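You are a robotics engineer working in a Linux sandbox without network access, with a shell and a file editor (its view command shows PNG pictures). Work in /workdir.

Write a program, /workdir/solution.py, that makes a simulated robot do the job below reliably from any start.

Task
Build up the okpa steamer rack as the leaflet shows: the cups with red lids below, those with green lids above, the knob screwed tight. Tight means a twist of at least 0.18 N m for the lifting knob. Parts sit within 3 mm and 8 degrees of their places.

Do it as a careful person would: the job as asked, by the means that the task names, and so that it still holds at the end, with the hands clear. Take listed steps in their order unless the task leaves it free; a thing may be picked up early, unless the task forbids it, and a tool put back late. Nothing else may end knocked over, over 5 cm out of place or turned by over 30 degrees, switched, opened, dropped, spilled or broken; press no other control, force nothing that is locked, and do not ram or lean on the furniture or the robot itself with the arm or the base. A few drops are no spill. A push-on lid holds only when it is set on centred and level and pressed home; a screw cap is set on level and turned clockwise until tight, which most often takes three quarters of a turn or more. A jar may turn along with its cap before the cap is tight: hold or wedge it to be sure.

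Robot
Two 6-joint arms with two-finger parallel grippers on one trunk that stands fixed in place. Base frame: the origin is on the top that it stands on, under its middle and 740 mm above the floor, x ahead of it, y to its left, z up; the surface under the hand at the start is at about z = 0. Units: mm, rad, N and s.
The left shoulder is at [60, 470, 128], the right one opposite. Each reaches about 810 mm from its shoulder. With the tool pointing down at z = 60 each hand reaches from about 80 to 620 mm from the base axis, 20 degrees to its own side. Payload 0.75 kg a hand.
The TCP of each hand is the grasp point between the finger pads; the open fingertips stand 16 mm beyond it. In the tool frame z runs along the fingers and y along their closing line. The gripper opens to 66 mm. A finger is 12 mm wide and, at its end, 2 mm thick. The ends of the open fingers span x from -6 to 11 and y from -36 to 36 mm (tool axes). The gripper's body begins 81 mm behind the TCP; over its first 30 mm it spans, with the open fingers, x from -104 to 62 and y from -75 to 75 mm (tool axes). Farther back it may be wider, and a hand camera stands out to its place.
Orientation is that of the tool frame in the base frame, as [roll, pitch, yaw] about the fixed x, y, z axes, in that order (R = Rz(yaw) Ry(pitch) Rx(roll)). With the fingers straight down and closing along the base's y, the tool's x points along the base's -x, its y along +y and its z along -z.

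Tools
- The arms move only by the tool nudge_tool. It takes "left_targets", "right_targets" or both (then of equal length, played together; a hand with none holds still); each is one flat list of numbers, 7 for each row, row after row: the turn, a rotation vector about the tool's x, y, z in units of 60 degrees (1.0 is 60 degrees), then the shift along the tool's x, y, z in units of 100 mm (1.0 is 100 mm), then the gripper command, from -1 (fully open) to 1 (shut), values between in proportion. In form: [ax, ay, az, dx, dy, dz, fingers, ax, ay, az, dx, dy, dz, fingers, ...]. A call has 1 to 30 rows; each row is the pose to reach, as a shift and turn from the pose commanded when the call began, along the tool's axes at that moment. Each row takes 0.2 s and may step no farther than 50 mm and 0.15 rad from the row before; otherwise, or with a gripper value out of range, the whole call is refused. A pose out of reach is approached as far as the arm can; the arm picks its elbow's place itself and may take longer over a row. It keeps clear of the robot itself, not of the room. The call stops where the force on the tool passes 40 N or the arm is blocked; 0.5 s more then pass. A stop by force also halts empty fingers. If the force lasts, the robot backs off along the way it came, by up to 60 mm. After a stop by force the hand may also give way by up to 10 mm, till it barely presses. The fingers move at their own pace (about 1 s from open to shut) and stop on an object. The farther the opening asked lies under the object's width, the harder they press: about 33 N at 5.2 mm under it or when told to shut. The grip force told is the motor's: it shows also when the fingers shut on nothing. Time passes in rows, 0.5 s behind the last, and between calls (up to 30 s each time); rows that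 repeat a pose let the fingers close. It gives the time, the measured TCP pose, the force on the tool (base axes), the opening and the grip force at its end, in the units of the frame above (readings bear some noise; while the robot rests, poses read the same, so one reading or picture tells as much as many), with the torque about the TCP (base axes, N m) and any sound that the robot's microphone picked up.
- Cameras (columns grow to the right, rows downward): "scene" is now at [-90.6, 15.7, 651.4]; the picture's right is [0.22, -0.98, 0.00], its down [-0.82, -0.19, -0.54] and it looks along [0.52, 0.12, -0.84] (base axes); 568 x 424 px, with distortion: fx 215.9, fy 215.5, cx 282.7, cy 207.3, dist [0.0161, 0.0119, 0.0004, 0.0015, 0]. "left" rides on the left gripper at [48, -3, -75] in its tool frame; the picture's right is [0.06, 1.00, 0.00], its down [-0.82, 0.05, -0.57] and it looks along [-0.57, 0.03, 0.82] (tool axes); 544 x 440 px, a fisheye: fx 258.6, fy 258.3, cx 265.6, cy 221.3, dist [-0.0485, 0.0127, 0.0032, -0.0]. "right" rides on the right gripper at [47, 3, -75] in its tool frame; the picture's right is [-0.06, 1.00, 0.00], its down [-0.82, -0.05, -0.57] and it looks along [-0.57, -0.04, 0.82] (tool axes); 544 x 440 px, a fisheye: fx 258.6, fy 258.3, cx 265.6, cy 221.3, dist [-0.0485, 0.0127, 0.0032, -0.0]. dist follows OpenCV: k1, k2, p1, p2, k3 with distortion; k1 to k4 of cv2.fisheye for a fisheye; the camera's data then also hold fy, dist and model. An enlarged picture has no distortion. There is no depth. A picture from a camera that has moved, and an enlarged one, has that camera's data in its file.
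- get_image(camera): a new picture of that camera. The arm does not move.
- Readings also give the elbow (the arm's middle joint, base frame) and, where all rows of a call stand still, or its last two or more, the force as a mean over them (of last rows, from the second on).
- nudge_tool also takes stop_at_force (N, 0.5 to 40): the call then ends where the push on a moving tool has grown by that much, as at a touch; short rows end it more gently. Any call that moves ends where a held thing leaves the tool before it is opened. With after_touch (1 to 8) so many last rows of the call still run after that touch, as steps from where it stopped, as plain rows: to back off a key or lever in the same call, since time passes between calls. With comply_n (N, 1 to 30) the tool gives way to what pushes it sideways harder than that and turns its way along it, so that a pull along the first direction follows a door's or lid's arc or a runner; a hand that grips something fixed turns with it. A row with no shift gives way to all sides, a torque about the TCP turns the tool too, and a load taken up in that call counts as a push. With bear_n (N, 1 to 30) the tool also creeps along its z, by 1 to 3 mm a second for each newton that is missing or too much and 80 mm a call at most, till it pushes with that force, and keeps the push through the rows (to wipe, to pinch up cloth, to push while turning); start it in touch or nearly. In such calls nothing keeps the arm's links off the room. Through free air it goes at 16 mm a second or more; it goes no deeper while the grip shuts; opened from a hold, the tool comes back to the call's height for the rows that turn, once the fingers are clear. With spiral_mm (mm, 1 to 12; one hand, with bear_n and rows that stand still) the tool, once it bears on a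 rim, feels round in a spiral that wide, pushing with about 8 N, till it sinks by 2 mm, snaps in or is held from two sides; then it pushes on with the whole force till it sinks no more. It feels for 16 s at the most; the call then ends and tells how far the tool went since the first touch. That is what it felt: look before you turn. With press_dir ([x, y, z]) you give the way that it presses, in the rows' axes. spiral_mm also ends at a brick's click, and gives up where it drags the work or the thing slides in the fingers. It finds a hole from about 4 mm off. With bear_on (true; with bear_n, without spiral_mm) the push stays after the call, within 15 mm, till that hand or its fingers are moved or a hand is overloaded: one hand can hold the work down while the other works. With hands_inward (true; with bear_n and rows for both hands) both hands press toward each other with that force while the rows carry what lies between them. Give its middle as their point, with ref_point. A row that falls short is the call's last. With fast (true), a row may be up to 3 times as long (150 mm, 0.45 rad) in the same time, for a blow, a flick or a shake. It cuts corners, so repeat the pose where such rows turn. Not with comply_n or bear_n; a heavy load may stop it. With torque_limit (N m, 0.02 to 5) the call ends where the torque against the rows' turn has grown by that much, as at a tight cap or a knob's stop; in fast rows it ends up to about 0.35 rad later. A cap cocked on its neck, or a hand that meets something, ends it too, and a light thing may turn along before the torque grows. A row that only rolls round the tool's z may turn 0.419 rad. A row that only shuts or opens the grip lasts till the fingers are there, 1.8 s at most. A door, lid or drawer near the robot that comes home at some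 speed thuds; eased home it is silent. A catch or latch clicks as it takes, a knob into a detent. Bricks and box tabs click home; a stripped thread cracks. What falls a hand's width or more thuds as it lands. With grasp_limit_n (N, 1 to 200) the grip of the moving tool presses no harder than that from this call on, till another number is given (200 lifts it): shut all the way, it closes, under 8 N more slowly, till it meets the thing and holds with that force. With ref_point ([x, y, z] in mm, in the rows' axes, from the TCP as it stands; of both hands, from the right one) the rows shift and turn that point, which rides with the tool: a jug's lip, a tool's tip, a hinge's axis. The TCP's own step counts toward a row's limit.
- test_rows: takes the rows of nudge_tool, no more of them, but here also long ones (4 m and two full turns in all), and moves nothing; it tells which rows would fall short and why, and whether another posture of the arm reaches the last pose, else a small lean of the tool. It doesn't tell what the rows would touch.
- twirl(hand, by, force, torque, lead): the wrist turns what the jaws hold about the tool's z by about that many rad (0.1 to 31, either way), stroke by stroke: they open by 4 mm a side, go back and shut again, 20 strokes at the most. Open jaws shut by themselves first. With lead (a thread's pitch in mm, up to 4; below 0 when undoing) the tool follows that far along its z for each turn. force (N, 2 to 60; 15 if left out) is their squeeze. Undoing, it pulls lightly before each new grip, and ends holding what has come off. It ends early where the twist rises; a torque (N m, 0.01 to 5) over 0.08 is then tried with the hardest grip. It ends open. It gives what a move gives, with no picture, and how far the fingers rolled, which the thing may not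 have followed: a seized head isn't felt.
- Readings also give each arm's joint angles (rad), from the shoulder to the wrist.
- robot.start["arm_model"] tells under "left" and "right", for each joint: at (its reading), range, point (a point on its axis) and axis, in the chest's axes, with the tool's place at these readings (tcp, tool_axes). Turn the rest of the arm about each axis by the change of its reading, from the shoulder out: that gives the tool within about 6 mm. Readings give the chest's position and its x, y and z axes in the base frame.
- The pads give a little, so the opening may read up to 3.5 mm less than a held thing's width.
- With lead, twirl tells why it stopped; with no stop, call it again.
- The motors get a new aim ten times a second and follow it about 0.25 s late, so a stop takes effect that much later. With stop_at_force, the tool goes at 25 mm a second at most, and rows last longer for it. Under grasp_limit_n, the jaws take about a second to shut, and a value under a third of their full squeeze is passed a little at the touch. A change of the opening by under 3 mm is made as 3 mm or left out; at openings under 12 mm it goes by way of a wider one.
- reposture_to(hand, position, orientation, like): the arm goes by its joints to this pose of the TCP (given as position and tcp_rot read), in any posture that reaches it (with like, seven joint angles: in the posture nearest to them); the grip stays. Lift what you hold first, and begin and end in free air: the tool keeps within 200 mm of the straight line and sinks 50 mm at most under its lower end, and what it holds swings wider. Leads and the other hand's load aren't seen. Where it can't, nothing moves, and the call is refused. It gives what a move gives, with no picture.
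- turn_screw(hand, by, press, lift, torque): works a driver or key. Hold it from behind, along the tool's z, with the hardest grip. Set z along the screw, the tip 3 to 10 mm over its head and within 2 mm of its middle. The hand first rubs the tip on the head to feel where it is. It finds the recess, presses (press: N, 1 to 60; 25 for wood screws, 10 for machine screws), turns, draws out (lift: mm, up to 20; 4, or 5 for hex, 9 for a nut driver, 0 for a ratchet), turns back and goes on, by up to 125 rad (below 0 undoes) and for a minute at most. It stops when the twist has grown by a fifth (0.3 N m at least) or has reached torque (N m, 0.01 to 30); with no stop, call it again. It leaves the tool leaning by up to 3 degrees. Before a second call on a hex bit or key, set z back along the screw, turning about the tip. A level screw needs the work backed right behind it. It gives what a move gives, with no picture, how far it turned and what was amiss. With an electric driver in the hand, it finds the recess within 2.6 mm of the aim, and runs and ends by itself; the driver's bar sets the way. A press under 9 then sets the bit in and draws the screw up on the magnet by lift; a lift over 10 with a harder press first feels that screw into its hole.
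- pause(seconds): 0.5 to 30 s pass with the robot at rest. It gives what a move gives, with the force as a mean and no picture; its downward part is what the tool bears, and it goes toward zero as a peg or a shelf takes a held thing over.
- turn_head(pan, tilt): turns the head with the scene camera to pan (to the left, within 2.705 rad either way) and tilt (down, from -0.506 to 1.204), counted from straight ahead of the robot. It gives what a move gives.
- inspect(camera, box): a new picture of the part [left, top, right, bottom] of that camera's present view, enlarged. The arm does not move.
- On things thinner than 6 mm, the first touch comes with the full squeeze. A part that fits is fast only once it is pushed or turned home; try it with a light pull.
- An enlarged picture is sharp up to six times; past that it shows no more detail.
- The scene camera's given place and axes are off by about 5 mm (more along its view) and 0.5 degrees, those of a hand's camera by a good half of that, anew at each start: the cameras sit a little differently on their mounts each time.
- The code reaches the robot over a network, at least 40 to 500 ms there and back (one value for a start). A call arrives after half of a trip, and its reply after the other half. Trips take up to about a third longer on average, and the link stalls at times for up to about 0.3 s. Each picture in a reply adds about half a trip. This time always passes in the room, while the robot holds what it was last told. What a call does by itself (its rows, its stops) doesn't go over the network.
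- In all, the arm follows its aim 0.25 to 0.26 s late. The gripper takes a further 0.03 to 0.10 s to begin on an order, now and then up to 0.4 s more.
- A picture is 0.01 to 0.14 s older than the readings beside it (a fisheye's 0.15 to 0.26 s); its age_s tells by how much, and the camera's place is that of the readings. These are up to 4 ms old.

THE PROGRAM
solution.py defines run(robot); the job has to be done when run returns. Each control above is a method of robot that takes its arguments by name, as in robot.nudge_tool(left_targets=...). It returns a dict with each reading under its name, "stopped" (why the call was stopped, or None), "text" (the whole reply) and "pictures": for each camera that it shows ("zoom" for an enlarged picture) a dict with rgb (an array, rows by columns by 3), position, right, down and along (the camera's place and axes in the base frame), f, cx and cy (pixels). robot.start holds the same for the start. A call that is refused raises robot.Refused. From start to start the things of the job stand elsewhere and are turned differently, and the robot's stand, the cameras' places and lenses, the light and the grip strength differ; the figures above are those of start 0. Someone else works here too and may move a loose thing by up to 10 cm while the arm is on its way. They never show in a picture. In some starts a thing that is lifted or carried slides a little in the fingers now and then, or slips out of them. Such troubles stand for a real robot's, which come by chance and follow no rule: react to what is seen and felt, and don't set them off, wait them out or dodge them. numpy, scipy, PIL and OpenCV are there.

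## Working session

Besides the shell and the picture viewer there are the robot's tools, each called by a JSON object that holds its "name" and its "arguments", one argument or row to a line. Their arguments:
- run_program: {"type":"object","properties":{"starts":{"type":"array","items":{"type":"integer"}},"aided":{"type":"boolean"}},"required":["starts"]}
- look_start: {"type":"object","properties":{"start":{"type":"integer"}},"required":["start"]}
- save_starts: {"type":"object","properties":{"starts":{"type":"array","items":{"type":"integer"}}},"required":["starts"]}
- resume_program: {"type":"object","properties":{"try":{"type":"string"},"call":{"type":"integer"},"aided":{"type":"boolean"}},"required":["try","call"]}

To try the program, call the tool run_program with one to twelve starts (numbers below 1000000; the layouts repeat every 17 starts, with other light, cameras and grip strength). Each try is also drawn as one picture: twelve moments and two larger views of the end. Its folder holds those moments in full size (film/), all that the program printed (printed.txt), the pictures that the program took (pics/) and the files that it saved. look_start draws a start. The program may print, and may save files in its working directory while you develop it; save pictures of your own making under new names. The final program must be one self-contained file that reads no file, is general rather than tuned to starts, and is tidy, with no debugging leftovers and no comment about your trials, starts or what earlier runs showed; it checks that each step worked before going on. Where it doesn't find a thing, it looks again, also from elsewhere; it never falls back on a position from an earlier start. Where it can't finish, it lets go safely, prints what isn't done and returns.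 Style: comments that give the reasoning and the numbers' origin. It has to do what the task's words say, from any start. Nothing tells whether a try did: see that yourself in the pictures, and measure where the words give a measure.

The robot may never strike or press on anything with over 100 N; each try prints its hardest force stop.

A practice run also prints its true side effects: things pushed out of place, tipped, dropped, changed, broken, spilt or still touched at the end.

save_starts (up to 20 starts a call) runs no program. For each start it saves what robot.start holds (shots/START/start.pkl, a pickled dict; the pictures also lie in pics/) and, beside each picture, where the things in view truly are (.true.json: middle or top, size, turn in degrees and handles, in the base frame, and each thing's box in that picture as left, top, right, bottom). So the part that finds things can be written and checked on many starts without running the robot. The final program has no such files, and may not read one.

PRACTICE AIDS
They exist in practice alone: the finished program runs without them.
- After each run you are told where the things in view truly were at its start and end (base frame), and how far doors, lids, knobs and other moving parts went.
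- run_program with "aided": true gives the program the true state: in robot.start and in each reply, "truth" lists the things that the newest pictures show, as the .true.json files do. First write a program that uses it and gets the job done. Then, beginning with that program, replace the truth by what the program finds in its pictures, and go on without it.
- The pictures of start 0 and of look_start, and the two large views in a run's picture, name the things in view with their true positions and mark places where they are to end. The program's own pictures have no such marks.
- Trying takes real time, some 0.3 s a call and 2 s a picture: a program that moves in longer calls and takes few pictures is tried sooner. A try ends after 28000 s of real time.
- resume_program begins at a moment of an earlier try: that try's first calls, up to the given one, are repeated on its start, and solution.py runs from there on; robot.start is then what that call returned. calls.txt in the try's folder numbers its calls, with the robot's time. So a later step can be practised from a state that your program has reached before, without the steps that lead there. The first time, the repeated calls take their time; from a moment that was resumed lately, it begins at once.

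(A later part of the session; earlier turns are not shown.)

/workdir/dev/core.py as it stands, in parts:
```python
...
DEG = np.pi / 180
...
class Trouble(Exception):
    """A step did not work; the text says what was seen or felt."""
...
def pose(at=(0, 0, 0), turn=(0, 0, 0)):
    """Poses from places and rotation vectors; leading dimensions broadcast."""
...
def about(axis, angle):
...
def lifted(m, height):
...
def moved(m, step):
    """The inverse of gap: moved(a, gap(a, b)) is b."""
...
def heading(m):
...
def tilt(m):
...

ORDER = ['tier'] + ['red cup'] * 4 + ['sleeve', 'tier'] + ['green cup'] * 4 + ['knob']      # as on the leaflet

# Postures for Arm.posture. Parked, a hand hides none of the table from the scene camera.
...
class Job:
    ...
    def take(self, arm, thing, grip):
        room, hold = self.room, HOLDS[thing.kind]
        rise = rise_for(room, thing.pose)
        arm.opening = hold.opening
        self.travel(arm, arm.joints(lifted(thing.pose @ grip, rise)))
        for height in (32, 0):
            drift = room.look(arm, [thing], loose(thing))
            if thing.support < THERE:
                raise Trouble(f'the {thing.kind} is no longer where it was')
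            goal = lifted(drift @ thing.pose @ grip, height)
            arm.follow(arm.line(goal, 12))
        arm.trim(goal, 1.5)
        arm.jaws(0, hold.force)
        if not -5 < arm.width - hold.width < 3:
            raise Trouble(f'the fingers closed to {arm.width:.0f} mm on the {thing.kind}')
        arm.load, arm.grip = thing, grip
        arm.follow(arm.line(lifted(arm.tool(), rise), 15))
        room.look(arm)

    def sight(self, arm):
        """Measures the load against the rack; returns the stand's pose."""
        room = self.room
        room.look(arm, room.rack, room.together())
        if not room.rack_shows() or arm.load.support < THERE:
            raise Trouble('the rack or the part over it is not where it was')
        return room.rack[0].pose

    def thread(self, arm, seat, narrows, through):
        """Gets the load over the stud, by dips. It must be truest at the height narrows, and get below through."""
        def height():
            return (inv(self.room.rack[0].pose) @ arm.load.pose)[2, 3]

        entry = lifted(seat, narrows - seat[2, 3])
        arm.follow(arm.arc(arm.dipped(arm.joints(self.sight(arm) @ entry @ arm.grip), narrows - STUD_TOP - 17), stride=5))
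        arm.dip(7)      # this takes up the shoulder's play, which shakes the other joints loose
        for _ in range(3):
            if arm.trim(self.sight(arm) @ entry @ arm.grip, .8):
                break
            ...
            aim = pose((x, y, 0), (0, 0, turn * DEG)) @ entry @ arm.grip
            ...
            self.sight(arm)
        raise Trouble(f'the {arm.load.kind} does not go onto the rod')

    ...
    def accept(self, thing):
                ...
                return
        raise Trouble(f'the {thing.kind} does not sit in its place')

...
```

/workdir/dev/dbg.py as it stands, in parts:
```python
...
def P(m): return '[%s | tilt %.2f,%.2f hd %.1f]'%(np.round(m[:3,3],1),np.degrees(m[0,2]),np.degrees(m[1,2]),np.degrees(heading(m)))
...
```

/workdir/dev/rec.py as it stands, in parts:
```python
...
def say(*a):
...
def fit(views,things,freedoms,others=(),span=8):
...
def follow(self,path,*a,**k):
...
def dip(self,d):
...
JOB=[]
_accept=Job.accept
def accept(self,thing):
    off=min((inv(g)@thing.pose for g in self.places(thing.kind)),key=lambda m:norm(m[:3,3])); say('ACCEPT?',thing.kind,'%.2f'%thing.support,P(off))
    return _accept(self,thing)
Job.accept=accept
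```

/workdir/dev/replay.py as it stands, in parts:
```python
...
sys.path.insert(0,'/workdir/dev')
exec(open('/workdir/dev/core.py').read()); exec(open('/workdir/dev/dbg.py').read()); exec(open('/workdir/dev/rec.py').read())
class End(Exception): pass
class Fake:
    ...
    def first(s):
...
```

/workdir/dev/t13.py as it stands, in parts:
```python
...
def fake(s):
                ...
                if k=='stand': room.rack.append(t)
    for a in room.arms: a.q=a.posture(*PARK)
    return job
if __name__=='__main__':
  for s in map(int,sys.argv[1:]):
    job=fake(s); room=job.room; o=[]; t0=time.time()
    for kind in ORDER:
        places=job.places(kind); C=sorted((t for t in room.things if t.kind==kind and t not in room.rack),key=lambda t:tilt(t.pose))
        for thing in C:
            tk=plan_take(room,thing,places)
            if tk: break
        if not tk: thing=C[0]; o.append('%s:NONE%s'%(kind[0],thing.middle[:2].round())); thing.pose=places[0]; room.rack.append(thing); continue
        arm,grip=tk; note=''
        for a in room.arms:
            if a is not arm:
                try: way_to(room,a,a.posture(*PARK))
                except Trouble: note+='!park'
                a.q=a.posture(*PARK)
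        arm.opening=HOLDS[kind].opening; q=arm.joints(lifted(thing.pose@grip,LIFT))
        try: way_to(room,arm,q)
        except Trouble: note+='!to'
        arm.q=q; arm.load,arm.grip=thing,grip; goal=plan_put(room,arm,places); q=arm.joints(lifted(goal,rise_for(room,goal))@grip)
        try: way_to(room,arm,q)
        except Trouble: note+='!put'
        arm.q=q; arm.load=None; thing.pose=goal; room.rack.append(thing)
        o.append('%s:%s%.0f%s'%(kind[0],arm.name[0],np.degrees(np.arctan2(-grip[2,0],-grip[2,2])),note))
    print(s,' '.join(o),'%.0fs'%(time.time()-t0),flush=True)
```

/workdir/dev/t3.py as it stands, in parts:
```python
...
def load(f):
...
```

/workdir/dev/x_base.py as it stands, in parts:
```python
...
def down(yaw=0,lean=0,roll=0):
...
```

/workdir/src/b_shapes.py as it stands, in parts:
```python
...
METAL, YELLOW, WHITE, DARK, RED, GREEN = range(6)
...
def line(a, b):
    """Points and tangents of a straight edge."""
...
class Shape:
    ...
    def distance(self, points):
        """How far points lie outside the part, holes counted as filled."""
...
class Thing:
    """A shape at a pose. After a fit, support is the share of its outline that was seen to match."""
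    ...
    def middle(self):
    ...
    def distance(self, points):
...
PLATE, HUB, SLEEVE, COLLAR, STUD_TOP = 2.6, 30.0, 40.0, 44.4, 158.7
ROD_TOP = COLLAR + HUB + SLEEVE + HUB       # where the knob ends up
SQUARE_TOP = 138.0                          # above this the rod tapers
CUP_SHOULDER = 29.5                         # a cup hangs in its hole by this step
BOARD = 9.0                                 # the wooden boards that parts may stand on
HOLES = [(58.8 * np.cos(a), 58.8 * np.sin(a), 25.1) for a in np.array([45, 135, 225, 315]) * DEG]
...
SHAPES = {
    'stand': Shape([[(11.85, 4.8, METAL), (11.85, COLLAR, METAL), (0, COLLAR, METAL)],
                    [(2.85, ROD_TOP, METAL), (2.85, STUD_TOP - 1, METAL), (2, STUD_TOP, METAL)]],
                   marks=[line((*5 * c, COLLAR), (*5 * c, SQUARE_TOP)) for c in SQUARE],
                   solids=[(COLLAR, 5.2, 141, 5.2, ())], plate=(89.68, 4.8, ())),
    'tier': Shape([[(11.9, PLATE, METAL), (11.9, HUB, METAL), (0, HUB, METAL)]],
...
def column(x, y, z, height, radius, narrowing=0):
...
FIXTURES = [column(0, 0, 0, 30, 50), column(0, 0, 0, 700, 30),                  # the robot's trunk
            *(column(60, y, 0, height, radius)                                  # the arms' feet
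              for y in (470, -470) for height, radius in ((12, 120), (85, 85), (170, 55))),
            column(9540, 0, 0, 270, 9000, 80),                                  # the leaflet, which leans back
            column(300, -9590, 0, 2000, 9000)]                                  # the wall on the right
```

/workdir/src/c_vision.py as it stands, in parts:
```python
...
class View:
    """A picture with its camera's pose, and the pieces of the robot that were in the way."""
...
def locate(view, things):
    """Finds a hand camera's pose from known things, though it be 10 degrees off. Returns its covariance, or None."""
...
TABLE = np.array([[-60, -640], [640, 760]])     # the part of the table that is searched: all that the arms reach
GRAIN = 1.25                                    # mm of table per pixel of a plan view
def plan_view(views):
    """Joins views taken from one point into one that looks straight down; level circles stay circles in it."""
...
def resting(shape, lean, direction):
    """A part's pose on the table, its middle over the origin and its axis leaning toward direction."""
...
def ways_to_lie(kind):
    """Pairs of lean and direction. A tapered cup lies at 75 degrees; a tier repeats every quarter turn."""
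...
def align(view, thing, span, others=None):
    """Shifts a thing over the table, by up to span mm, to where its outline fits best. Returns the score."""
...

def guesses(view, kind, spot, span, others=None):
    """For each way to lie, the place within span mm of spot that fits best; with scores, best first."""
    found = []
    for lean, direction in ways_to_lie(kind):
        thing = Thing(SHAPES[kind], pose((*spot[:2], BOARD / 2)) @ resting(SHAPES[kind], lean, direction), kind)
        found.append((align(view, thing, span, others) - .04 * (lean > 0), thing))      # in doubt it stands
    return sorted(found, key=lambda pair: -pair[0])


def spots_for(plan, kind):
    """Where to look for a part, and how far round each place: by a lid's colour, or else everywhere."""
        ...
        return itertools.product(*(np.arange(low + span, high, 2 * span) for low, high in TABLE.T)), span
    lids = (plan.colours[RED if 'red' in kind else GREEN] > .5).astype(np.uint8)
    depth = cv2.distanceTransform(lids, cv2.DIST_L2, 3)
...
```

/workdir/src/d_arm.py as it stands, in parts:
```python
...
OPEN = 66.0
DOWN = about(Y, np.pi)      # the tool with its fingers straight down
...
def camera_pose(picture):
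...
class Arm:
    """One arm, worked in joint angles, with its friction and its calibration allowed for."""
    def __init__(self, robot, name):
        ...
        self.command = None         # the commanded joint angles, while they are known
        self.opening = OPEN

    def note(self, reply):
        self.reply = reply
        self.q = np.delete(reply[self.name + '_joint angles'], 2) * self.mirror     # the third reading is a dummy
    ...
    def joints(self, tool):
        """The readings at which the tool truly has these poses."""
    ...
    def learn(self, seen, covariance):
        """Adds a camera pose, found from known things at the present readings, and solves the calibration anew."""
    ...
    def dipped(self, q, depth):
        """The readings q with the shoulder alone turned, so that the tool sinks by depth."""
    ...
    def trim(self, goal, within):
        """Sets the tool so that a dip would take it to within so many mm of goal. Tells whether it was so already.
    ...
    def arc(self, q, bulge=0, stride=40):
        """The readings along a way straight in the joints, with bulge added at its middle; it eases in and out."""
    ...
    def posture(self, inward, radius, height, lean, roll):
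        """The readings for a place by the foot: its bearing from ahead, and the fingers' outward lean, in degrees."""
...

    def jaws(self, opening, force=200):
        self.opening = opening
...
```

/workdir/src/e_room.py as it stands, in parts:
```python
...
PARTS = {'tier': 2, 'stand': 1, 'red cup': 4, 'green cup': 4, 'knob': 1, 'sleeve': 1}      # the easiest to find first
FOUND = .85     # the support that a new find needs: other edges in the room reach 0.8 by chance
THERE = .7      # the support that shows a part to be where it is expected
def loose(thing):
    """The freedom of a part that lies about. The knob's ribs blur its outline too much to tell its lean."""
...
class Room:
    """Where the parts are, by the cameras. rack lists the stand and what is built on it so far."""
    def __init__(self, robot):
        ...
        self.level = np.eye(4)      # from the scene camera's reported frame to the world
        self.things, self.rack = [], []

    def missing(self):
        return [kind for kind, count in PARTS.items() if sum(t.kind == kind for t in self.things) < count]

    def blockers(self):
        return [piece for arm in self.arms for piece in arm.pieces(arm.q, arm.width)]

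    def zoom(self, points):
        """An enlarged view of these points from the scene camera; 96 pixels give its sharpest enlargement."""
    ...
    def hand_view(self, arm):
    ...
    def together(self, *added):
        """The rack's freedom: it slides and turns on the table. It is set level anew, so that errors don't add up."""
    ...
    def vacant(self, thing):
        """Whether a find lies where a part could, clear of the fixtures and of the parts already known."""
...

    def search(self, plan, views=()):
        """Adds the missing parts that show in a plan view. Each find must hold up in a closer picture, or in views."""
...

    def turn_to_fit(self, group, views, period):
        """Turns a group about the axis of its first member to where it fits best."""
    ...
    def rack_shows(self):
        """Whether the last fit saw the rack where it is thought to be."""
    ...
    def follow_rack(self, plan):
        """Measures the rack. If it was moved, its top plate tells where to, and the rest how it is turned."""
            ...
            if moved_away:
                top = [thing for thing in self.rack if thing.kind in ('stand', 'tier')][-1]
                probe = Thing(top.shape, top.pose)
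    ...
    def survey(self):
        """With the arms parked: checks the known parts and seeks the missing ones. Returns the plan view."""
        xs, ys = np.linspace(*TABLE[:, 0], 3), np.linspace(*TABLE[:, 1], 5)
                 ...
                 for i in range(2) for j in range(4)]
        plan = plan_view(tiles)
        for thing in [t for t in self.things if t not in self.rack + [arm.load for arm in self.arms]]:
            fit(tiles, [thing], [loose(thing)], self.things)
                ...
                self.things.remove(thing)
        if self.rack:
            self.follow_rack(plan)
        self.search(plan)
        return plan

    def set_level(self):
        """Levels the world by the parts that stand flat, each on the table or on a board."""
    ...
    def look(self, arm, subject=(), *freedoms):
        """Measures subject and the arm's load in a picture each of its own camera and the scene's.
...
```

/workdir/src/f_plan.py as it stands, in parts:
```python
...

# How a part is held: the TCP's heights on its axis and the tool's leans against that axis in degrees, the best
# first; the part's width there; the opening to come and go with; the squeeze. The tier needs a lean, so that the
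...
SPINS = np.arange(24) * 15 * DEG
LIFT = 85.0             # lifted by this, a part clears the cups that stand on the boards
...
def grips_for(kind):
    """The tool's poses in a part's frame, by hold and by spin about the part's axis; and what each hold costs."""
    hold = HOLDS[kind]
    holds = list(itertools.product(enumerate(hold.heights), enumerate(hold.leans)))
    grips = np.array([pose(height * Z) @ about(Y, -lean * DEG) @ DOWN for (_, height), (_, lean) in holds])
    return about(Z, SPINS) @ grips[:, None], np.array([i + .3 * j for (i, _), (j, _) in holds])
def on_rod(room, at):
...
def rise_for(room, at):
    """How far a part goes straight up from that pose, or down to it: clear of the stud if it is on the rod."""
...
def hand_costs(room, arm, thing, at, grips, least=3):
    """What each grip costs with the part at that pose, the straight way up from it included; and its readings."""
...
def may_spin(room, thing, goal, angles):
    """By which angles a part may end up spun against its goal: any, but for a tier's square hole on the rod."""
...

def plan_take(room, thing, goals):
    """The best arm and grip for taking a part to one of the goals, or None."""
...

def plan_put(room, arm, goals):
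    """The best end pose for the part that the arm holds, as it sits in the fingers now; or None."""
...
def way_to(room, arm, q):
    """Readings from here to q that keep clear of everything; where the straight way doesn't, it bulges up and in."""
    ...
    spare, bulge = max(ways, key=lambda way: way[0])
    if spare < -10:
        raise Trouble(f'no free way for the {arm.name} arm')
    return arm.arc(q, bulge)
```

View /tmp/m.png

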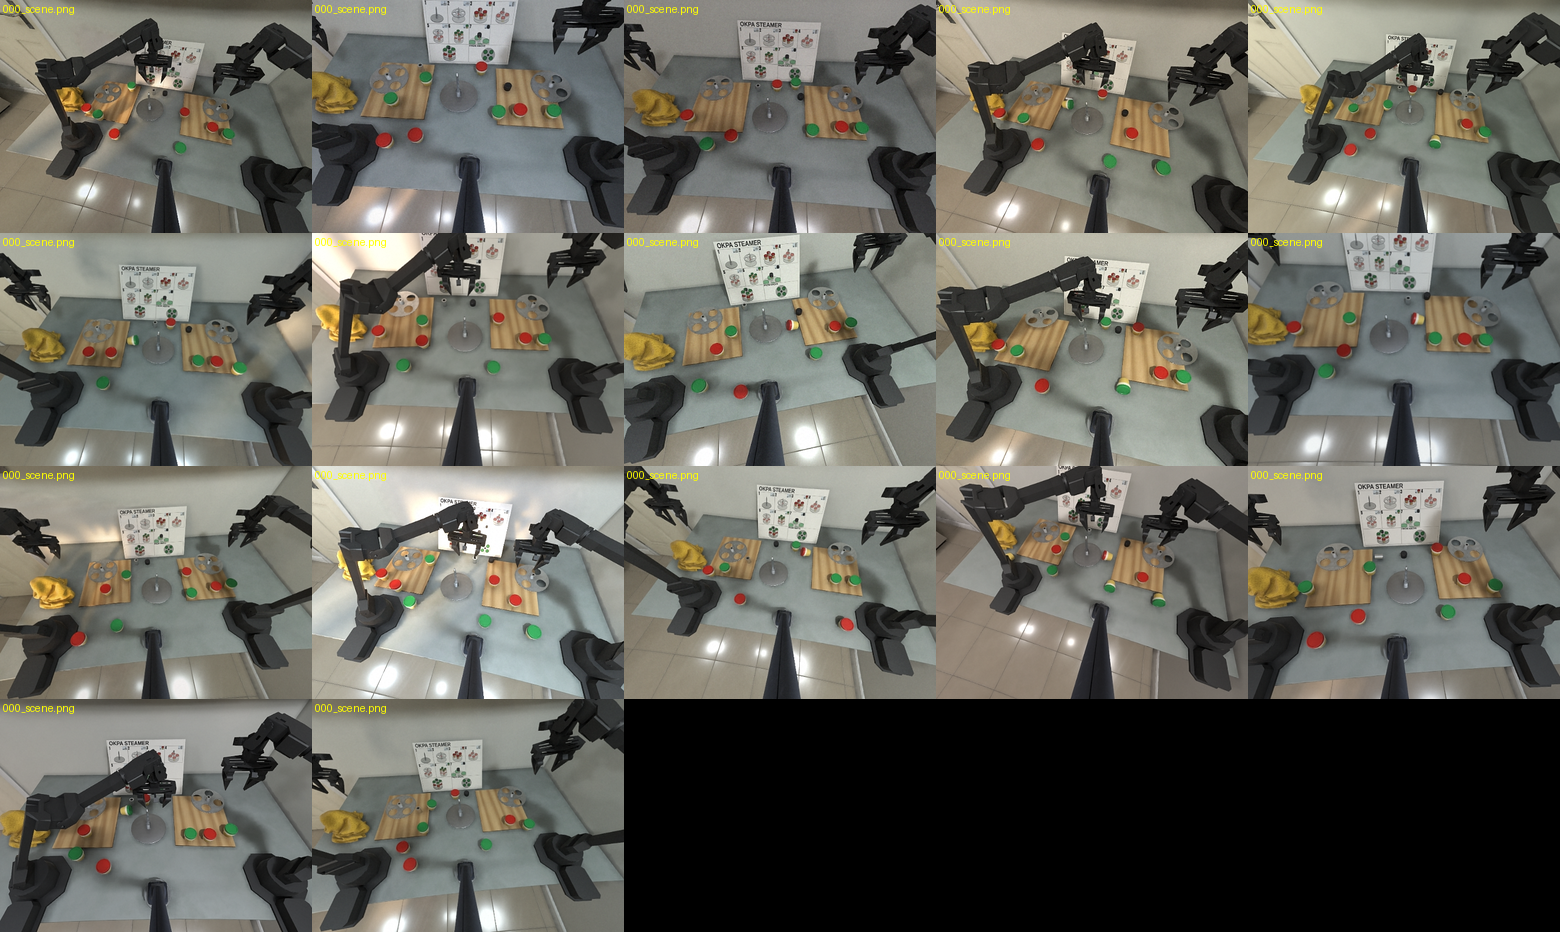

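```bash
cd /workdir && cp -r src /tmp/src_bak1 && python3 - <<'E'
def sub(f,a,b,n=1):
    s=open(f).read(); assert s.count(a)>=1,(f,a); open(f,'w').write(s.replace(a,b) if n==0 else s.replace(a,b,n))
# shapes
sub('src/b_shapes.py',"""            *(column(60, y, 0, height, radius)                                  # the arms' feet
              for y in (470, -470) for height, radius in ((12, 120), (85, 85), (170, 55))),""",
"""            *(column(60, y, 0, height, radius)                                  # the arms' feet, as wide as test_rows has them
              for y in (470, -470) for height, radius in ((12, 120), (110, 110), (170, 55))),""")
sub('src/b_shapes.py',"""SQUARE_TOP = 138.0 ""","""THREAD_TOP = 151.0                          # down to here the knob slides over the stud
SQUARE_TOP = 138.0 """)
# vision
sub('src/c_vision.py','''def guesses(view, kind, spot, span, others=None):
    """For each way to lie, the place within span mm of spot that fits best; with scores, best first."""
    found = []
    for lean, direction in ways_to_lie(kind):
        thing = Thing(SHAPES[kind], pose((*spot[:2], BOARD / 2)) @ resting(SHAPES[kind], lean, direction), kind)
        found.append((align(view, thing, span, others) - .04 * (lean > 0), thing))      # in doubt it stands
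    return sorted(found, key=lambda pair: -pair[0])


def spots_for(plan, kind):''','''def guess(view, kind, spot, floor, span, others=None):
    """The score of the best way for a part to lie at the height floor within span mm of spot, and that part."""
    found = []
    for lean, direction in ways_to_lie(kind):
        thing = Thing(SHAPES[kind], pose((*spot[:2], floor)) @ resting(SHAPES[kind], lean, direction), kind)
        found.append((align(view, thing, span, others) - .04 * (lean > 0), thing))      # in doubt it stands
    return max(found, key=lambda pair: pair[0])


def peaks(plan, depth, least, apart, height=0):
    """The deepest spots in a map of depths over a plan view, so far apart, as places at that height."""
    eye, spots = plan.pose[:3, 3], []
    while depth.max() > least:
        v, u = np.unravel_index(depth.argmax(), depth.shape)
        spots.append(eye[:2] - ((u, v) - plan.centre)[::-1] * (eye[2] - height) / plan.focal[0])
        cv2.circle(depth, (int(u), int(v)), int(apart / GRAIN), 0, -1)
    return spots


def depth_in(mask):
    return GRAIN * cv2.distanceTransform(mask.astype(np.uint8), cv2.DIST_L2, 3)


def spots_for(plan, kind, floor):''')
s=open('src/c_vision.py').read(); a=s.index("    lids = (plan.colours[RED")
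open('src/c_vision.py','w').write(s[:a]+'''    lids = plan.colours[RED if 'red' in kind else GREEN] > .5
    return peaks(plan, depth_in(lids), 3, 35, floor + 35), 40       # a lid seen edge on is still 11 mm wide


''')
# arm
sub('src/d_arm.py',"""        self.opening = OPEN

""","""        self.opening = OPEN
        self.clear = 0.0            # the height from which the hand last went down among things

""")
sub('src/d_arm.py','''    def jaws(self, opening, force=200):''','''    def rise(self):
        """Goes straight up again, to where the hand is clear of things."""
        if self.tool()[2, 3] < self.clear - 5:
            self.follow(self.line(lifted(self.tool(), self.clear - self.tool()[2, 3]), 15))

    def jaws(self, opening, force=200):''')
# room
sub('src/e_room.py',"""        self.things, self.rack = [], []
""","""        self.things, self.rack = [], []
        self.plan = None            # the latest plan view
""")
sub('src/e_room.py','''    def blockers(self):''','''    def next_kind(self):
        return (ORDER + [None])[len(self.rack) - 1]

    def loose_parts(self, kind=None):
        held = [arm.load for arm in self.arms]
        return [thing for thing in self.things if thing not in self.rack + held and kind in (None, thing.kind)]

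    def top_plate(self):
        return [thing for thing in self.rack if thing.kind in ('stand', 'tier')][-1]

    def places(self):
        """The free places in the rack for the next part."""
        if self.next_kind() == 'knob':
            return [self.rack[0].pose @ pose(THREAD_TOP * Z)]
        if self.next_kind() in ('tier', 'sleeve'):
            height = COLLAR + sum(thing.shape.height for thing in self.rack if thing.kind in ('tier', 'sleeve'))
            return [self.rack[0].pose @ pose(height * Z)]
        holes = [self.top_plate().pose @ pose((x, y, PLATE - CUP_SHOULDER)) for x, y, _ in HOLES]
        return [hole for hole in holes if all(norm((thing.pose - hole)[:3, 3]) > 20 for thing in self.rack)]

    def accept(self, thing):
        """Counts a part to the rack if it was seen in one of the free places. Tells whether it was."""
        for goal in self.places() if thing.kind == self.next_kind() else ():
            off = inv(goal) @ thing.pose
            # A part that isn't home rests at least 5 mm higher, or leans. The knob's outline is the vaguest.
            high = 4.5 if thing.kind == 'knob' else 3
            if thing.support > THERE and norm(off[:2, 3]) < 4 and abs(off[2, 3]) < high and tilt(off) < 6 * DEG:
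                thing.pose = goal @ about(Z, heading(off))      # the parts fit closer than the cameras measure
                self.rack.append(thing)
                return True
        return False

    def free_spots(self):
        """Places on the bare table, the roomiest first. The boards' wood is told from its grey by red minus blue."""
        r, g, b = np.moveaxis(cv2.blur(self.plan.rgb, (5, 5)), -1, 0)
        rows, columns = np.mgrid[:r.shape[0], :r.shape[1]]
        ground = np.dstack([TABLE[1, 0] - GRAIN * rows, TABLE[1, 1] - GRAIN * columns, 0 * rows + 20])
        bare = (r - b < .1 * (r + g + b)) & (ground[..., 0] > 30) & (abs(ground[..., 1]) < 400)
        for thing in self.things + FIXTURES:
            bare &= thing.distance(ground) > 0
        return peaks(self.plan, depth_in(bare), 45, 50)

    def blockers(self):''')
s=open('src/e_room.py').read(); a=s.index("    def search(self"); b=s.index("    def turn_to_fit")
open('src/e_room.py','w').write(s[:a]+'''    def search(self, plan, views=(), floor=BOARD / 2):
        """Adds the missing parts that show in a plan view. Each find must hold up in a closer picture, or in views."""
        def best(kind, spots, span, others):
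            found = sorted((guess(plan, kind, spot, floor, span, others) for spot in spots), key=lambda pair: -pair[0])
            return [thing for score, thing in found if score > .3 and self.vacant(thing)]

        for kind in self.missing():
            rough = best(kind, *spots_for(plan, kind, floor), None)[:PARTS[kind] + 4]
            for thing in best(kind, [thing.middle for thing in rough], 15, self.things):
                self.confirm(thing, views)

    def confirm(self, thing, views=()):
        if thing.kind in self.missing() and self.vacant(thing):
            views = [*views, self.zoom(thing.skin)]
            for span in (12, 4):
                fit(views, [thing], [loose(thing)], self.things, span)
            if thing.kind == 'stand':
                self.turn_to_fit([thing], views, np.pi / 2)
                fit(views, [thing], [loose(thing)], self.things, 3)
            if thing.support > FOUND and thing.shown > .4:
                self.things.append(thing)
                self.rack += [thing] * (thing.kind == 'stand')

'''+s[b:])
sub('src/e_room.py',"top = [thing for thing in self.rack if thing.kind in ('stand', 'tier')][-1]","top = self.top_plate()")
sub('src/e_room.py','''        """With the arms parked: checks the known parts and seeks the missing ones. Returns the plan view."""''','''        """With the arms parked: checks the known parts and seeks the missing ones."""''')
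sub('src/e_room.py','''        plan = plan_view(tiles)
        for thing in [t for t in self.things if t not in self.rack + [arm.load for arm in self.arms]]:''','''        self.plan = plan_view(tiles)
        if self.rack:
            self.follow_rack(self.plan)
        for thing in self.loose_parts():''')
sub('src/e_room.py','''        if self.rack:
            self.follow_rack(plan)
        self.search(plan)
        return plan
''','''        self.search(self.plan)
        if len(self.rack) > 1 and self.next_kind() in self.missing():       # it may have fallen into or onto the rack
            for goal in self.places():
                self.confirm(Thing(SHAPES[self.next_kind()], goal, self.next_kind()))
            self.search(self.plan, floor=self.top_plate().pose[2, 3] + PLATE)
''')
sub('src/e_room.py',"FOUND = .85","ORDER = ['tier'] + ['red cup'] * 4 + ['sleeve', 'tier'] + ['green cup'] * 4 + ['knob']      # as on the leaflet\nFOUND = .85")
# plan
s=open('src/f_plan.py').read(); a=s.index("# How a part is held"); b=s.index("SPINS =")
s=s[:a]+'''# How a part is held. seats: heights on its axis and how far the TCP stays behind them. leans: of the tool against
# that axis, in degrees. Both have the best first. Then the width read there, the opening to come and go with, and
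# the squeeze. The tier needs a lean, so that the rod passes the gripper's body; a lying part needs one, so that it
# can be stood up. The lying sleeve is too thin for the fingers' full depth. Thin cups take a light grip.
Hold = namedtuple('Hold', 'seats leans width opening force')
LEANS = (0, 15, -15, 30, -30, 45, -45, 55, 65, 75, 90)
CUP_HOLD = Hold(((52, 0), (44, 0)), LEANS, 55.5, OPEN, 14)
HOLDS = {'tier': Hold(((22, 0),), (40, 45, 35, 50, 55), 23.1, 46, 200),
         'red cup': CUP_HOLD,
         'green cup': CUP_HOLD,
         'sleeve': Hold(((32, 0), (26, 0), (26, 8)), LEANS, 25.3, 46, 200),
         'knob': Hold(((22, 0), (16, 6)), LEANS, 34, 58, 200)}
'''+s[b:]
s=s.replace('''    holds = list(itertools.product(enumerate(hold.heights), enumerate(hold.leans)))
    grips = np.array([pose(height * Z) @ about(Y, -lean * DEG) @ DOWN for (_, height), (_, lean) in holds])''','''    holds = list(itertools.product(enumerate(hold.seats), enumerate(hold.leans)))
    grips = np.array([pose(height * Z) @ about(Y, -lean * DEG) @ DOWN @ pose(-back * Z)
                      for (_, (height, back)), (_, lean) in holds])''')
a=s.index("def plan_take"); b=s.index("def plan_put")
s=s[:a]+'''def plan_moves(room, thing, start, goals, whim=0):
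    """The ways to take a part from start to each of the goals, the best first. whim shuffles the choice of grips."""
    starts = [start]
    if thing.kind == 'sleeve' and abs(start[2, 2]) < .5:        # either end may be its top
        starts.append(start @ pose(SLEEVE * Z, np.pi * X))
    if thing.kind != 'tier':        # a round part's frame is spun till its y is level, as the fingers must close
        starts = [m @ about(Z, np.arctan2(-m[2, 1], -m[2, 0])) for m in starts]
    grips, hold_costs = grips_for(thing.kind)
    moves = []
    for arm, start in itertools.product(room.arms, starts):
        take, q_take = hand_costs(room, arm, thing, start, grips)
        take += hold_costs[:, None] + whim * np.random.default_rng(whim).random(take.shape)
        holds = np.isfinite(take).any(1)
        for goal in goals if holds.any() else ():
            put, q_put = hand_costs(room, arm, thing, goal, grips[holds])
            swing = abs(q_put[:, :, None] - q_take[holds, None]).sum(-1)
            cost = put[:, :, None] + take[holds, None] + .3 * swing
            cost[:, ~may_spin(room, thing, goal, SPINS[:, None] - SPINS)] = np.inf
            hold, _, spin = np.unravel_index(cost.argmin(), cost.shape)
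            if np.isfinite(cost.min()):
                moves.append(Move(cost.min(), arm, thing, start, grips[holds][hold, spin], [goal]))
    return sorted(moves, key=lambda move: move.cost)


def rests(room, thing, lying=False):
    """Poses for setting a part down on the bare table: upright, or else lying in all directions."""
    ways = [way for way in ways_to_lie(thing.kind) if (0 < way[0] < np.pi if lying else way[0] == 0)]
    spots = room.free_spots()[:5 if lying else 14] if thing.kind != 'tier' else []
    return [pose((*spot, 0)) @ resting(thing.shape, *way) for spot in spots for way in ways[::3]]


def plan_next(room, whim):
    """The next move. A part that no one grip takes to its place is set down on the way, or what hems it in is moved."""
    places, parts = room.places(), room.loose_parts(room.next_kind())
    direct = [move for thing in parts for move in plan_moves(room, thing, thing.pose, places, whim)]
    if direct:
        return min(direct, key=lambda move: move.cost)._replace(goals=places)
    halfway = []
    for lying, thing in itertools.product((False, True), parts):
        for move in plan_moves(room, thing, thing.pose, rests(room, thing, lying), whim):
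            if plan_moves(room, thing, move.goals[0], places):
                return move
            halfway.append(move)
    for other, thing in itertools.product(room.loose_parts(), parts):
        if other is not thing and other.distance(thing.skin).min() < 50:
            halfway += plan_moves(room, other, other.pose, rests(room, other), whim)
    if not halfway:
        raise Trouble(f'no grip takes the {room.next_kind()} anywhere')
    return halfway[whim % len(halfway)]


'''+s[b:]
s=s.replace("SPINS = ","Move = namedtuple('Move', 'cost arm thing start grip goals')\nSPINS = ",1)
s=s.replace("    if spare < -10:\n","    if spare < -10 or free[-1] < 0:\n")
open('src/f_plan.py','w').write(s)
E
cat > src/g_job.py <<'E'
# --------------------------------------------------------------------- job

# Postures for Arm.posture. Parked, a hand hides none of the table from the scene camera.
# The lookouts pass over all the parts, and move every joint well, so that its zero can be told from the others'.
PARK = (0, 270, 260, 0, 0)
LOOKOUTS = [(10, 300, 230, 0, 0), (5, 380, 170, 10, 80), (30, 330, 220, -10, -90), (55, 420, 240, 15, -100),
            (60, 450, 230, 35, 0), (62, 440, 235, 0, 110), (80, 280, 190, -5, 50), (20, 350, 170, 30, 0),
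            (42, 500, 230, 20, 0), (100, 260, 230, 0, 0)]
TWIST = .3      # N m; well over the 0.18 asked, as the wrist's friction blurs the reading


class Job:
    def __init__(self, robot):
        self.robot, self.room = robot, Room(robot)
        self.setbacks = 0       # since the rack last grew
        self.tight = False

    def travel(self, arm, q):
        """Takes an arm through the air to q, with the other one out of its way."""
        for other in self.room.arms:
            if other is not arm and abs(q - arm.posture(*PARK)).max() > .1:
                self.park(other)
        arm.rise()
        way = way_to(self.room, arm, q)
        arm.clear = 0
        arm.follow(way, rest=3)
        arm.clear = arm.tool(q)[2, 3]

    def park(self, arm):
        if abs(arm.q - arm.posture(*PARK)).max() > .1:
            self.travel(arm, arm.posture(*PARK))

    def tour(self, arm, wanted):
        """Looks round with a hand's camera, till the arm is calibrated and no wanted part is missing."""
        room = self.room
        for lookout in LOOKOUTS:
            if len(arm.sightings) >= 7 and not set(wanted) & set(room.missing()):
                break
            try:
                way_to(room, arm, arm.posture(*lookout))
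            except Trouble:
                continue
            self.travel(arm, arm.posture(*lookout))
            view = room.hand_view(arm)
            covariance = locate(view, [thing for thing in room.things if thing.shape.radius > 20])
            if covariance is not None:
                arm.learn(view.pose, covariance)
                room.search(plan_view([view]), [view])
        self.park(arm)

    def look_over(self):
        """Finds out how things stand: at the start, and after anything went wrong."""
        room = self.room
        for arm in sorted(room.arms, key=lambda arm: -abs(arm.q - arm.posture(*PARK)).max()):
            arm.note(self.robot.pause(seconds=1))       # fingers that lost their part have shut by now
            if arm.load and arm.width < HOLDS[arm.load.kind].width - 6:
                room.things.remove(arm.load)
                arm.load = None
            if not arm.load and arm.opening == 0:
                arm.jaws(min(arm.width + 20, OPEN))
            self.park(arm)
        room.survey()
        if not room.rack:
            raise Trouble('the stand is not to be seen')
        if not any(arm.sightings for arm in room.arms):
            room.set_level()
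        for arm in room.arms:
            if not any(arm.load for arm in room.arms):
                self.tour(arm, [room.next_kind()] if len(room.rack) > 1 else PARTS)
            if len(arm.sightings) < 5:
                raise Trouble(f'the {arm.name} hand has not seen enough to be calibrated')
        for thing in room.loose_parts():
            room.accept(thing)

    def take(self, move):
        room, arm, thing, hold = self.room, move.arm, move.thing, HOLDS[move.thing.kind]
        thing.pose = thing.origin = move.start
        arm.opening = hold.opening
        self.travel(arm, arm.joints(lifted(thing.pose @ move.grip, rise_for(room, thing.pose))))
        for height in (32, 0):
            drift = room.look(arm, [thing], loose(thing))
            if thing.support < THERE:
                room.things.remove(thing)
                arm.rise()
                view = room.hand_view(arm)      # it may have gone where the rack hides it from the scene camera
                room.search(plan_view([view]), [view])
                raise Trouble(f'the {thing.kind} is no longer where it was')
            goal = lifted(drift @ thing.pose @ move.grip, height)
            arm.follow(arm.line(goal, 12))
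        arm.trim(goal, 1.5)
        arm.jaws(0, hold.force)
        if abs(arm.width - hold.width) > 4:
            raise Trouble(f'the fingers closed to {arm.width:.0f} mm on the {thing.kind}')
        arm.load, arm.grip = thing, move.grip
        arm.rise()
        room.look(arm)

    def sight(self, arm):
        """Measures the load against the rack; returns the stand's pose."""
        room = self.room
        room.look(arm, room.rack, room.together())
        if not room.rack_shows() or arm.load.support < THERE:
            raise Trouble(f'the rack or the {arm.load.kind} over it is not where it was')
        return room.rack[0].pose

    def thread(self, arm, seat, narrows, through):
        """Gets the load over the stud, by dips. It must be truest at the height narrows, and get below through."""
        def height():
            return (inv(self.room.rack[0].pose) @ arm.load.pose)[2, 3]

        entry = lifted(seat, narrows - seat[2, 3])
        arm.follow(arm.arc(arm.dipped(arm.joints(self.sight(arm) @ entry @ arm.grip), narrows - STUD_TOP - 17), stride=5))
        arm.dip(7)      # this takes up the shoulder's play, which shakes the other joints loose
        for _ in range(3):
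            if arm.trim(self.sight(arm) @ entry @ arm.grip, .8):
                break
        # Where it catches, it is slid about under the dip's light push: 8 mm press with some 12 N.
        for x, y, turn in ((0, 0, 0), (0, 0, 0), (1.5, 0, 3), (-1.5, 0, -3), (0, 1.5, 3), (0, -1.5, -3)):
            aim = pose((x, y, 0), (0, 0, turn * DEG)) @ entry @ arm.grip
            while height() > through:
                arm.trim(self.room.rack[0].pose @ aim, .8)
                if arm.dip(8) < 2.5:
                    break
            if height() <= through:
                return
            self.sight(arm)
        raise Trouble(f'the {arm.load.kind} does not go onto the rod')

    def let_down(self, arm, goal):
        """Lowers the load till it rests, lets go and rises."""
        thing = arm.load
        for _ in range(3):
            arm.follow(arm.line(lifted(goal, -2) @ arm.grip, 6))
            if (thing.pose - goal)[2, 3] < 1.5:
                break
        arm.load = None
        arm.jaws(HOLDS[thing.kind].opening)
        thing.pose = goal
        arm.rise()

    def put_in(self, arm, goal):
        """Puts the load into its place in the rack."""
        room, thing = self.room, arm.load
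        seat = inv(room.rack[0].pose) @ goal
        self.travel(arm, arm.joints(lifted(goal, rise_for(room, goal)) @ arm.grip))
        if thing.kind == 'knob':
            self.thread(arm, seat, STUD_TOP, THREAD_TOP + 4)
        elif on_rod(room, goal):
            self.thread(arm, seat, ROD_TOP, SQUARE_TOP - 3)
        else:
            arm.follow(arm.line(self.sight(arm) @ lifted(seat, CUP_SHOULDER + 12) @ arm.grip, 12))
            arm.trim(self.sight(arm) @ lifted(seat, CUP_SHOULDER + 12) @ arm.grip, 2)
        self.let_down(arm, room.rack[0].pose @ seat)
        room.look(arm, [*room.rack, thing], room.together(thing), loose(thing))
        if not room.accept(thing):
            raise Trouble(f'the {thing.kind} does not sit in its place')
        self.setbacks = 0

    def put_down(self, arm, goals=()):
        """Sets the load down outside the rack: at one of the goals, or else wherever it can."""
        room, thing = self.room, arm.load
        goal = plan_put(room, arm, goals)
        if goal is None:
            goal = plan_put(room, arm, [thing.origin, *rests(room, thing), *rests(room, thing, lying=True)])
        if goal is None:
            raise Trouble(f'there is no place to set the {thing.kind} down')
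        self.travel(arm, arm.joints(lifted(goal, rise_for(room, goal)) @ arm.grip))
        room.look(arm)
        self.let_down(arm, goal)
        room.look(arm, [thing], loose(thing))
        if thing.support < THERE:
            raise Trouble(f'the {thing.kind} did not stay where it was set down')

    def add_part(self):
        """Moves one part: into the rack if it can."""
        room = self.room
        arm, goals = next((arm for arm in room.arms if arm.load), None), room.places()
        if arm is None:
            if not room.loose_parts(room.next_kind()):
                raise Trouble(f'no {room.next_kind()} is to be seen')
            move = plan_next(room, self.setbacks)
            self.take(move)
            arm, goals = move.arm, move.goals
        goal = plan_put(room, arm, room.places()) if arm.load.kind == room.next_kind() else None
        if goal is None:
            self.put_down(arm, goals)
        else:
            self.put_in(arm, goal)

    def tighten(self):
        """Screws the knob down. The fingers stand along its axis, and lean only to come and go: that saves reach."""
        room, knob = self.room, self.room.rack[-1]
        arm = min(room.arms, key=lambda arm: norm((knob.pose - arm.foot)[:2, 3]))
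        ahead = (knob.pose - arm.foot)[:2, 3]
        facing = pose(20 * Z, np.arctan2(ahead[1], ahead[0]) * Z)

        def tool(height, lean):
            return pose(knob.pose[:3, 3] + height * Z) @ facing @ about(Y, -lean * DEG) @ DOWN

        arm.opening = HOLDS['knob'].opening
        self.travel(arm, arm.joints(tool(40, 10)))
        for height, lean in ((15, 3), (0, 0)):
            drift = room.look(arm, room.rack, room.together())
            if not room.rack_shows():
                raise Trouble('the rack is not where it was')
            arm.follow(arm.line(drift @ tool(height, lean), 6))
        arm.trim(drift @ tool(0, 0), 1)
        self.twirl(arm)
        arm.follow(arm.line(tool(40, 10), 10))
        self.park(arm)
        self.tight = True

    def twirl(self, arm):
        for _ in range(4):
            arm.note(self.robot.twirl(hand=arm.name, by=31, force=15, torque=TWIST, lead=1))
            arm.command = None
            if arm.reply['stopped']:
                return

    def work(self):
        unsure = True
        for _ in range(60):     # 13 steps, and a good allowance for detours and second tries
            try:
                if unsure:
                    self.look_over()
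                    unsure = False
                if self.room.next_kind():
                    self.add_part()
                else:
                    return self.tighten()
            except (Trouble, self.robot.Refused) as trouble:
                print(f'Looking again: {trouble}.')
                unsure = True
                self.setbacks += 1
                if self.setbacks > 8:
                    return

    def leave(self):
        """Lets go safely and takes the hands clear."""
        for arm in self.room.arms:
            try:
                if arm.load:
                    self.put_down(arm)
                self.park(arm)
            except (Trouble, self.robot.Refused) as trouble:
                print(f'The {arm.name} hand could not be cleared: {trouble}.')


def run(robot):
    job = Job(robot)
    job.work()
    job.leave()
    left = ORDER[max(len(job.room.rack) - 1, 0):] + ['tightening the knob'] * (not job.tight)
    print('Not done: ' + ', '.join(left) + '.' if left else 'The rack is built and its knob is tight.')
E
python3 - <<'E'
def sub(f,a,b,n=1):
    s=open(f).read(); assert s.count(a)>=1,(f,a); open(f,'w').write(s.replace(a,b) if n==0 else s.replace(a,b,n))
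s=open('dev/t13.py').read(); a=s.index("if __name__")
open('dev/t13.py','w').write(s[:a].replace("    for a in room.arms: a.q=a.posture(*PARK)\n","""    for a in room.arms: a.q=a.posture(*PARK)
    room.plan=plan_view([View(room.scene,camera_pose(room.scene))])
""")+'''if __name__=='__main__':
  for s in map(int,sys.argv[1:]):
    job=fake(s); room=job.room; o=[]; t0=time.time()
    while room.next_kind() and len(o)<20:
        try: mv=plan_next(room,0)
        except Trouble as e:
            thing=room.loose_parts(room.next_kind())[0]; o.append('%s:NONE%s'%(thing.kind[0],thing.middle[:2].round())); thing.pose=room.places()[0]; room.rack.append(thing); continue
        arm,grip,thing=mv.arm,mv.grip,mv.thing; kind=thing.kind; note=''; thing.pose=mv.start
        for a in room.arms:
            if a is not arm:
                try: way_to(room,a,a.posture(*PARK))
                except Trouble: note+='!park'
                a.q=a.posture(*PARK)
        arm.opening=HOLDS[kind].opening; q=arm.joints(lifted(thing.pose@grip,LIFT))
        try: way_to(room,arm,q)
        except Trouble: note+='!to'
        arm.q=q; arm.load,arm.grip=thing,grip; goal=plan_put(room,arm,room.places()) if kind==room.next_kind() else None
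        inrack=goal is not None
        if not inrack: goal=plan_put(room,arm,mv.goals); note+='>(%d,%d%s)'%(*goal[:2,3],'' if tilt(goal)<.1 else 'L')
        q=arm.joints(lifted(goal,rise_for(room,goal))@grip)
        try: way_to(room,arm,q)
        except Trouble: note+='!put'
        arm.q=q; arm.load=None; thing.pose=goal
        if inrack: room.rack.append(thing)
        o.append('%s:%s%.0f/%.0f%s'%(kind[0],arm.name[0],np.degrees(np.arctan2(np.cross(grip[:3,2],grip[:3,1])[2]*-1*-1,-grip[2,2])),mv.cost,note))
    print(s,' '.join(o),'%.0fs'%(time.time()-t0),flush=True)
''')
sub('dev/rec.py','''    off=min((inv(g)@thing.pose for g in self.places(thing.kind)),key=lambda m:norm(m[:3,3])); say('ACCEPT?',thing.kind,'%.2f'%thing.support,P(off))
''','''    if thing.kind==self.next_kind():
        off=min((inv(g)@thing.pose for g in self.places()),key=lambda m:norm(m[:3,3]))
        if norm(off[:3,3])<60: say('ACCEPT?',thing.kind,'%.2f'%thing.support,P(off))
''')
sub('dev/rec.py','_accept=Job.accept','_accept=Room.accept'); sub('dev/rec.py','Job.accept=accept','Room.accept=accept')
E
python3 dev/build.py; (python3 dev/t13.py 0 1 2 3 4 5 6 7 8 > /tmp/a.txt 2>&1 & python3 dev/t13.py 9 10 11 12 13 14 15 16 > /tmp/b.txt 2>&1; wait); cat /tmp/a.txt /tmp/b.txt
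```

```text
0 t:l45/5 r:l55/4 r:l55/5 r:l55/6 r:r55/7 s:l0/3 t:r45/8 g:l0/3 g:l55/4 g:r65/5 g:l-15/6 k:r55/12 31s
1 t:l45/5 r:r55/4 r:l55/5 r:r65/5 r:l-45/6 s:l15/2 t:r45/5 g:l0/4 g:r65/4 g:l55/5 g:r55/5 k:r45/6 32s
2 t:l45/5 r:l55/5 r:r45/5 r:l55/6 r:r45/8 s:l15/2 t:r45/5 g:r55/4 g:r55/6 g:l-45/6 g:l45/9 k:r45/5 33s
3 t:l45/5 r:r65/4 r:l55/6 r:l55/6 r:l-45/6 s:l90/15>(430,174L) s:l75/22 t:r45/7 g:l0/4 g:l0/5 g:l65/8 g:NONE[373. 270.] k:r45/7 39s
4 t:l45/5 r:r55/4 r:l55/5 r:l55/6 r:r45/9 s:l15/2 t:r45/5 g:l0/4 g:l45/5 g:r55/5 g:l90/8>(171,101L) g:l-30/12 k:r45/5 30s
5 t:l45/5 r:l55/4 r:r55/5 r:l55/5 r:l45/8 s:l30/3 t:r45/5 g:r55/4 g:l0/4 g:r55/6 g:l45/7 k:r45/5 30s
6 t:r45/5 r:r55/4 r:l55/4 r:r55/5 r:l55/6 s:l15/2 t:l45/5 g:l0/4 g:r55/4 g:r55/5 g:l55/5 k:r45/7 36s
7 t:l45/5 r:l55/4 r:l55/4 r:r30/6 r:r30/15 s:l30/2 t:r45/5 g:l65/4 g:r55/5 g:r55/5 g:l65/6 k:r45/5 29s
8 t:l45/3 r:r65/4 r:l55/5 r:l-15/6 r:r65/7 s:l15/2 t:r45/7 g:l0/5 g:r65/5 g:r65/7 g:l15/11 k:r45/8 24s
9 t:r45/3 r:r55/5 r:l45/5 r:l55/5 r:r90/11>(162,-6L) r:r65/7 s:r30/2 t:l45/4 g:l0/3 g:r55/4 g:l-45/6 g:r65/6 k:r45/5 34s
10 t:l45/5 r:r65/4 r:l55/4 r:r55/6 r:l-30/7 s:l30/2 t:r45/5 g:r0/4 g:l65/4 g:l55/5 g:r0/5 k:l45/7 34s
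11 t:l45/5 r:r55/4 r:l45/5 r:l65/5 r:l-45/6 s:l30/3 t:r45/7 g:l0/3 g:l0/4 g:l-15/6 g:r65/9 k:r45/7 35s
12 t:l45/5 r:r65/4 r:l45/5 r:l-15/6 r:r55/6 s:l0/2 t:r45/5 g:l0/4 g:r55/5 g:r65/5 g:r0/1>(117,-194)!put g:l55/6 k:l30/6 34s
13 t:l45/5 r:l55/4 r:r65/5 r:l45/6 r:NONE[334.  45.] s:l0/2 t:r45/9 g:l0/3 g:l0/5 g:r65/6 g:r90/8>(120,48L) g:l-45/8 k:l45/7 27s
14 t:l45/5 r:r55/4 r:l55/4 r:r55/4 r:l-30/7 s:l75/17 t:r45/5 g:l65/4 g:r55/4 g:r0/5 g:l55/5 k:r45/6 34s
15 t:r45/5 r:r55/5 r:l45/5 r:l45/5 r:r45/7 s:l15/2 t:l45/5 g:r55/4 g:r45/5 g:l-45/6 g:NONE[404. 163.] k:r30/7 33s
16 t:r45/5 r:r55/4 r:l55/5 r:l45/6 r:l0/1>(142,194) r:r65/6 s:l30/2 t:l45/5 g:l65/4 g:r55/4 g:l55/4 g:r55/6 k:r55/10 45s
```

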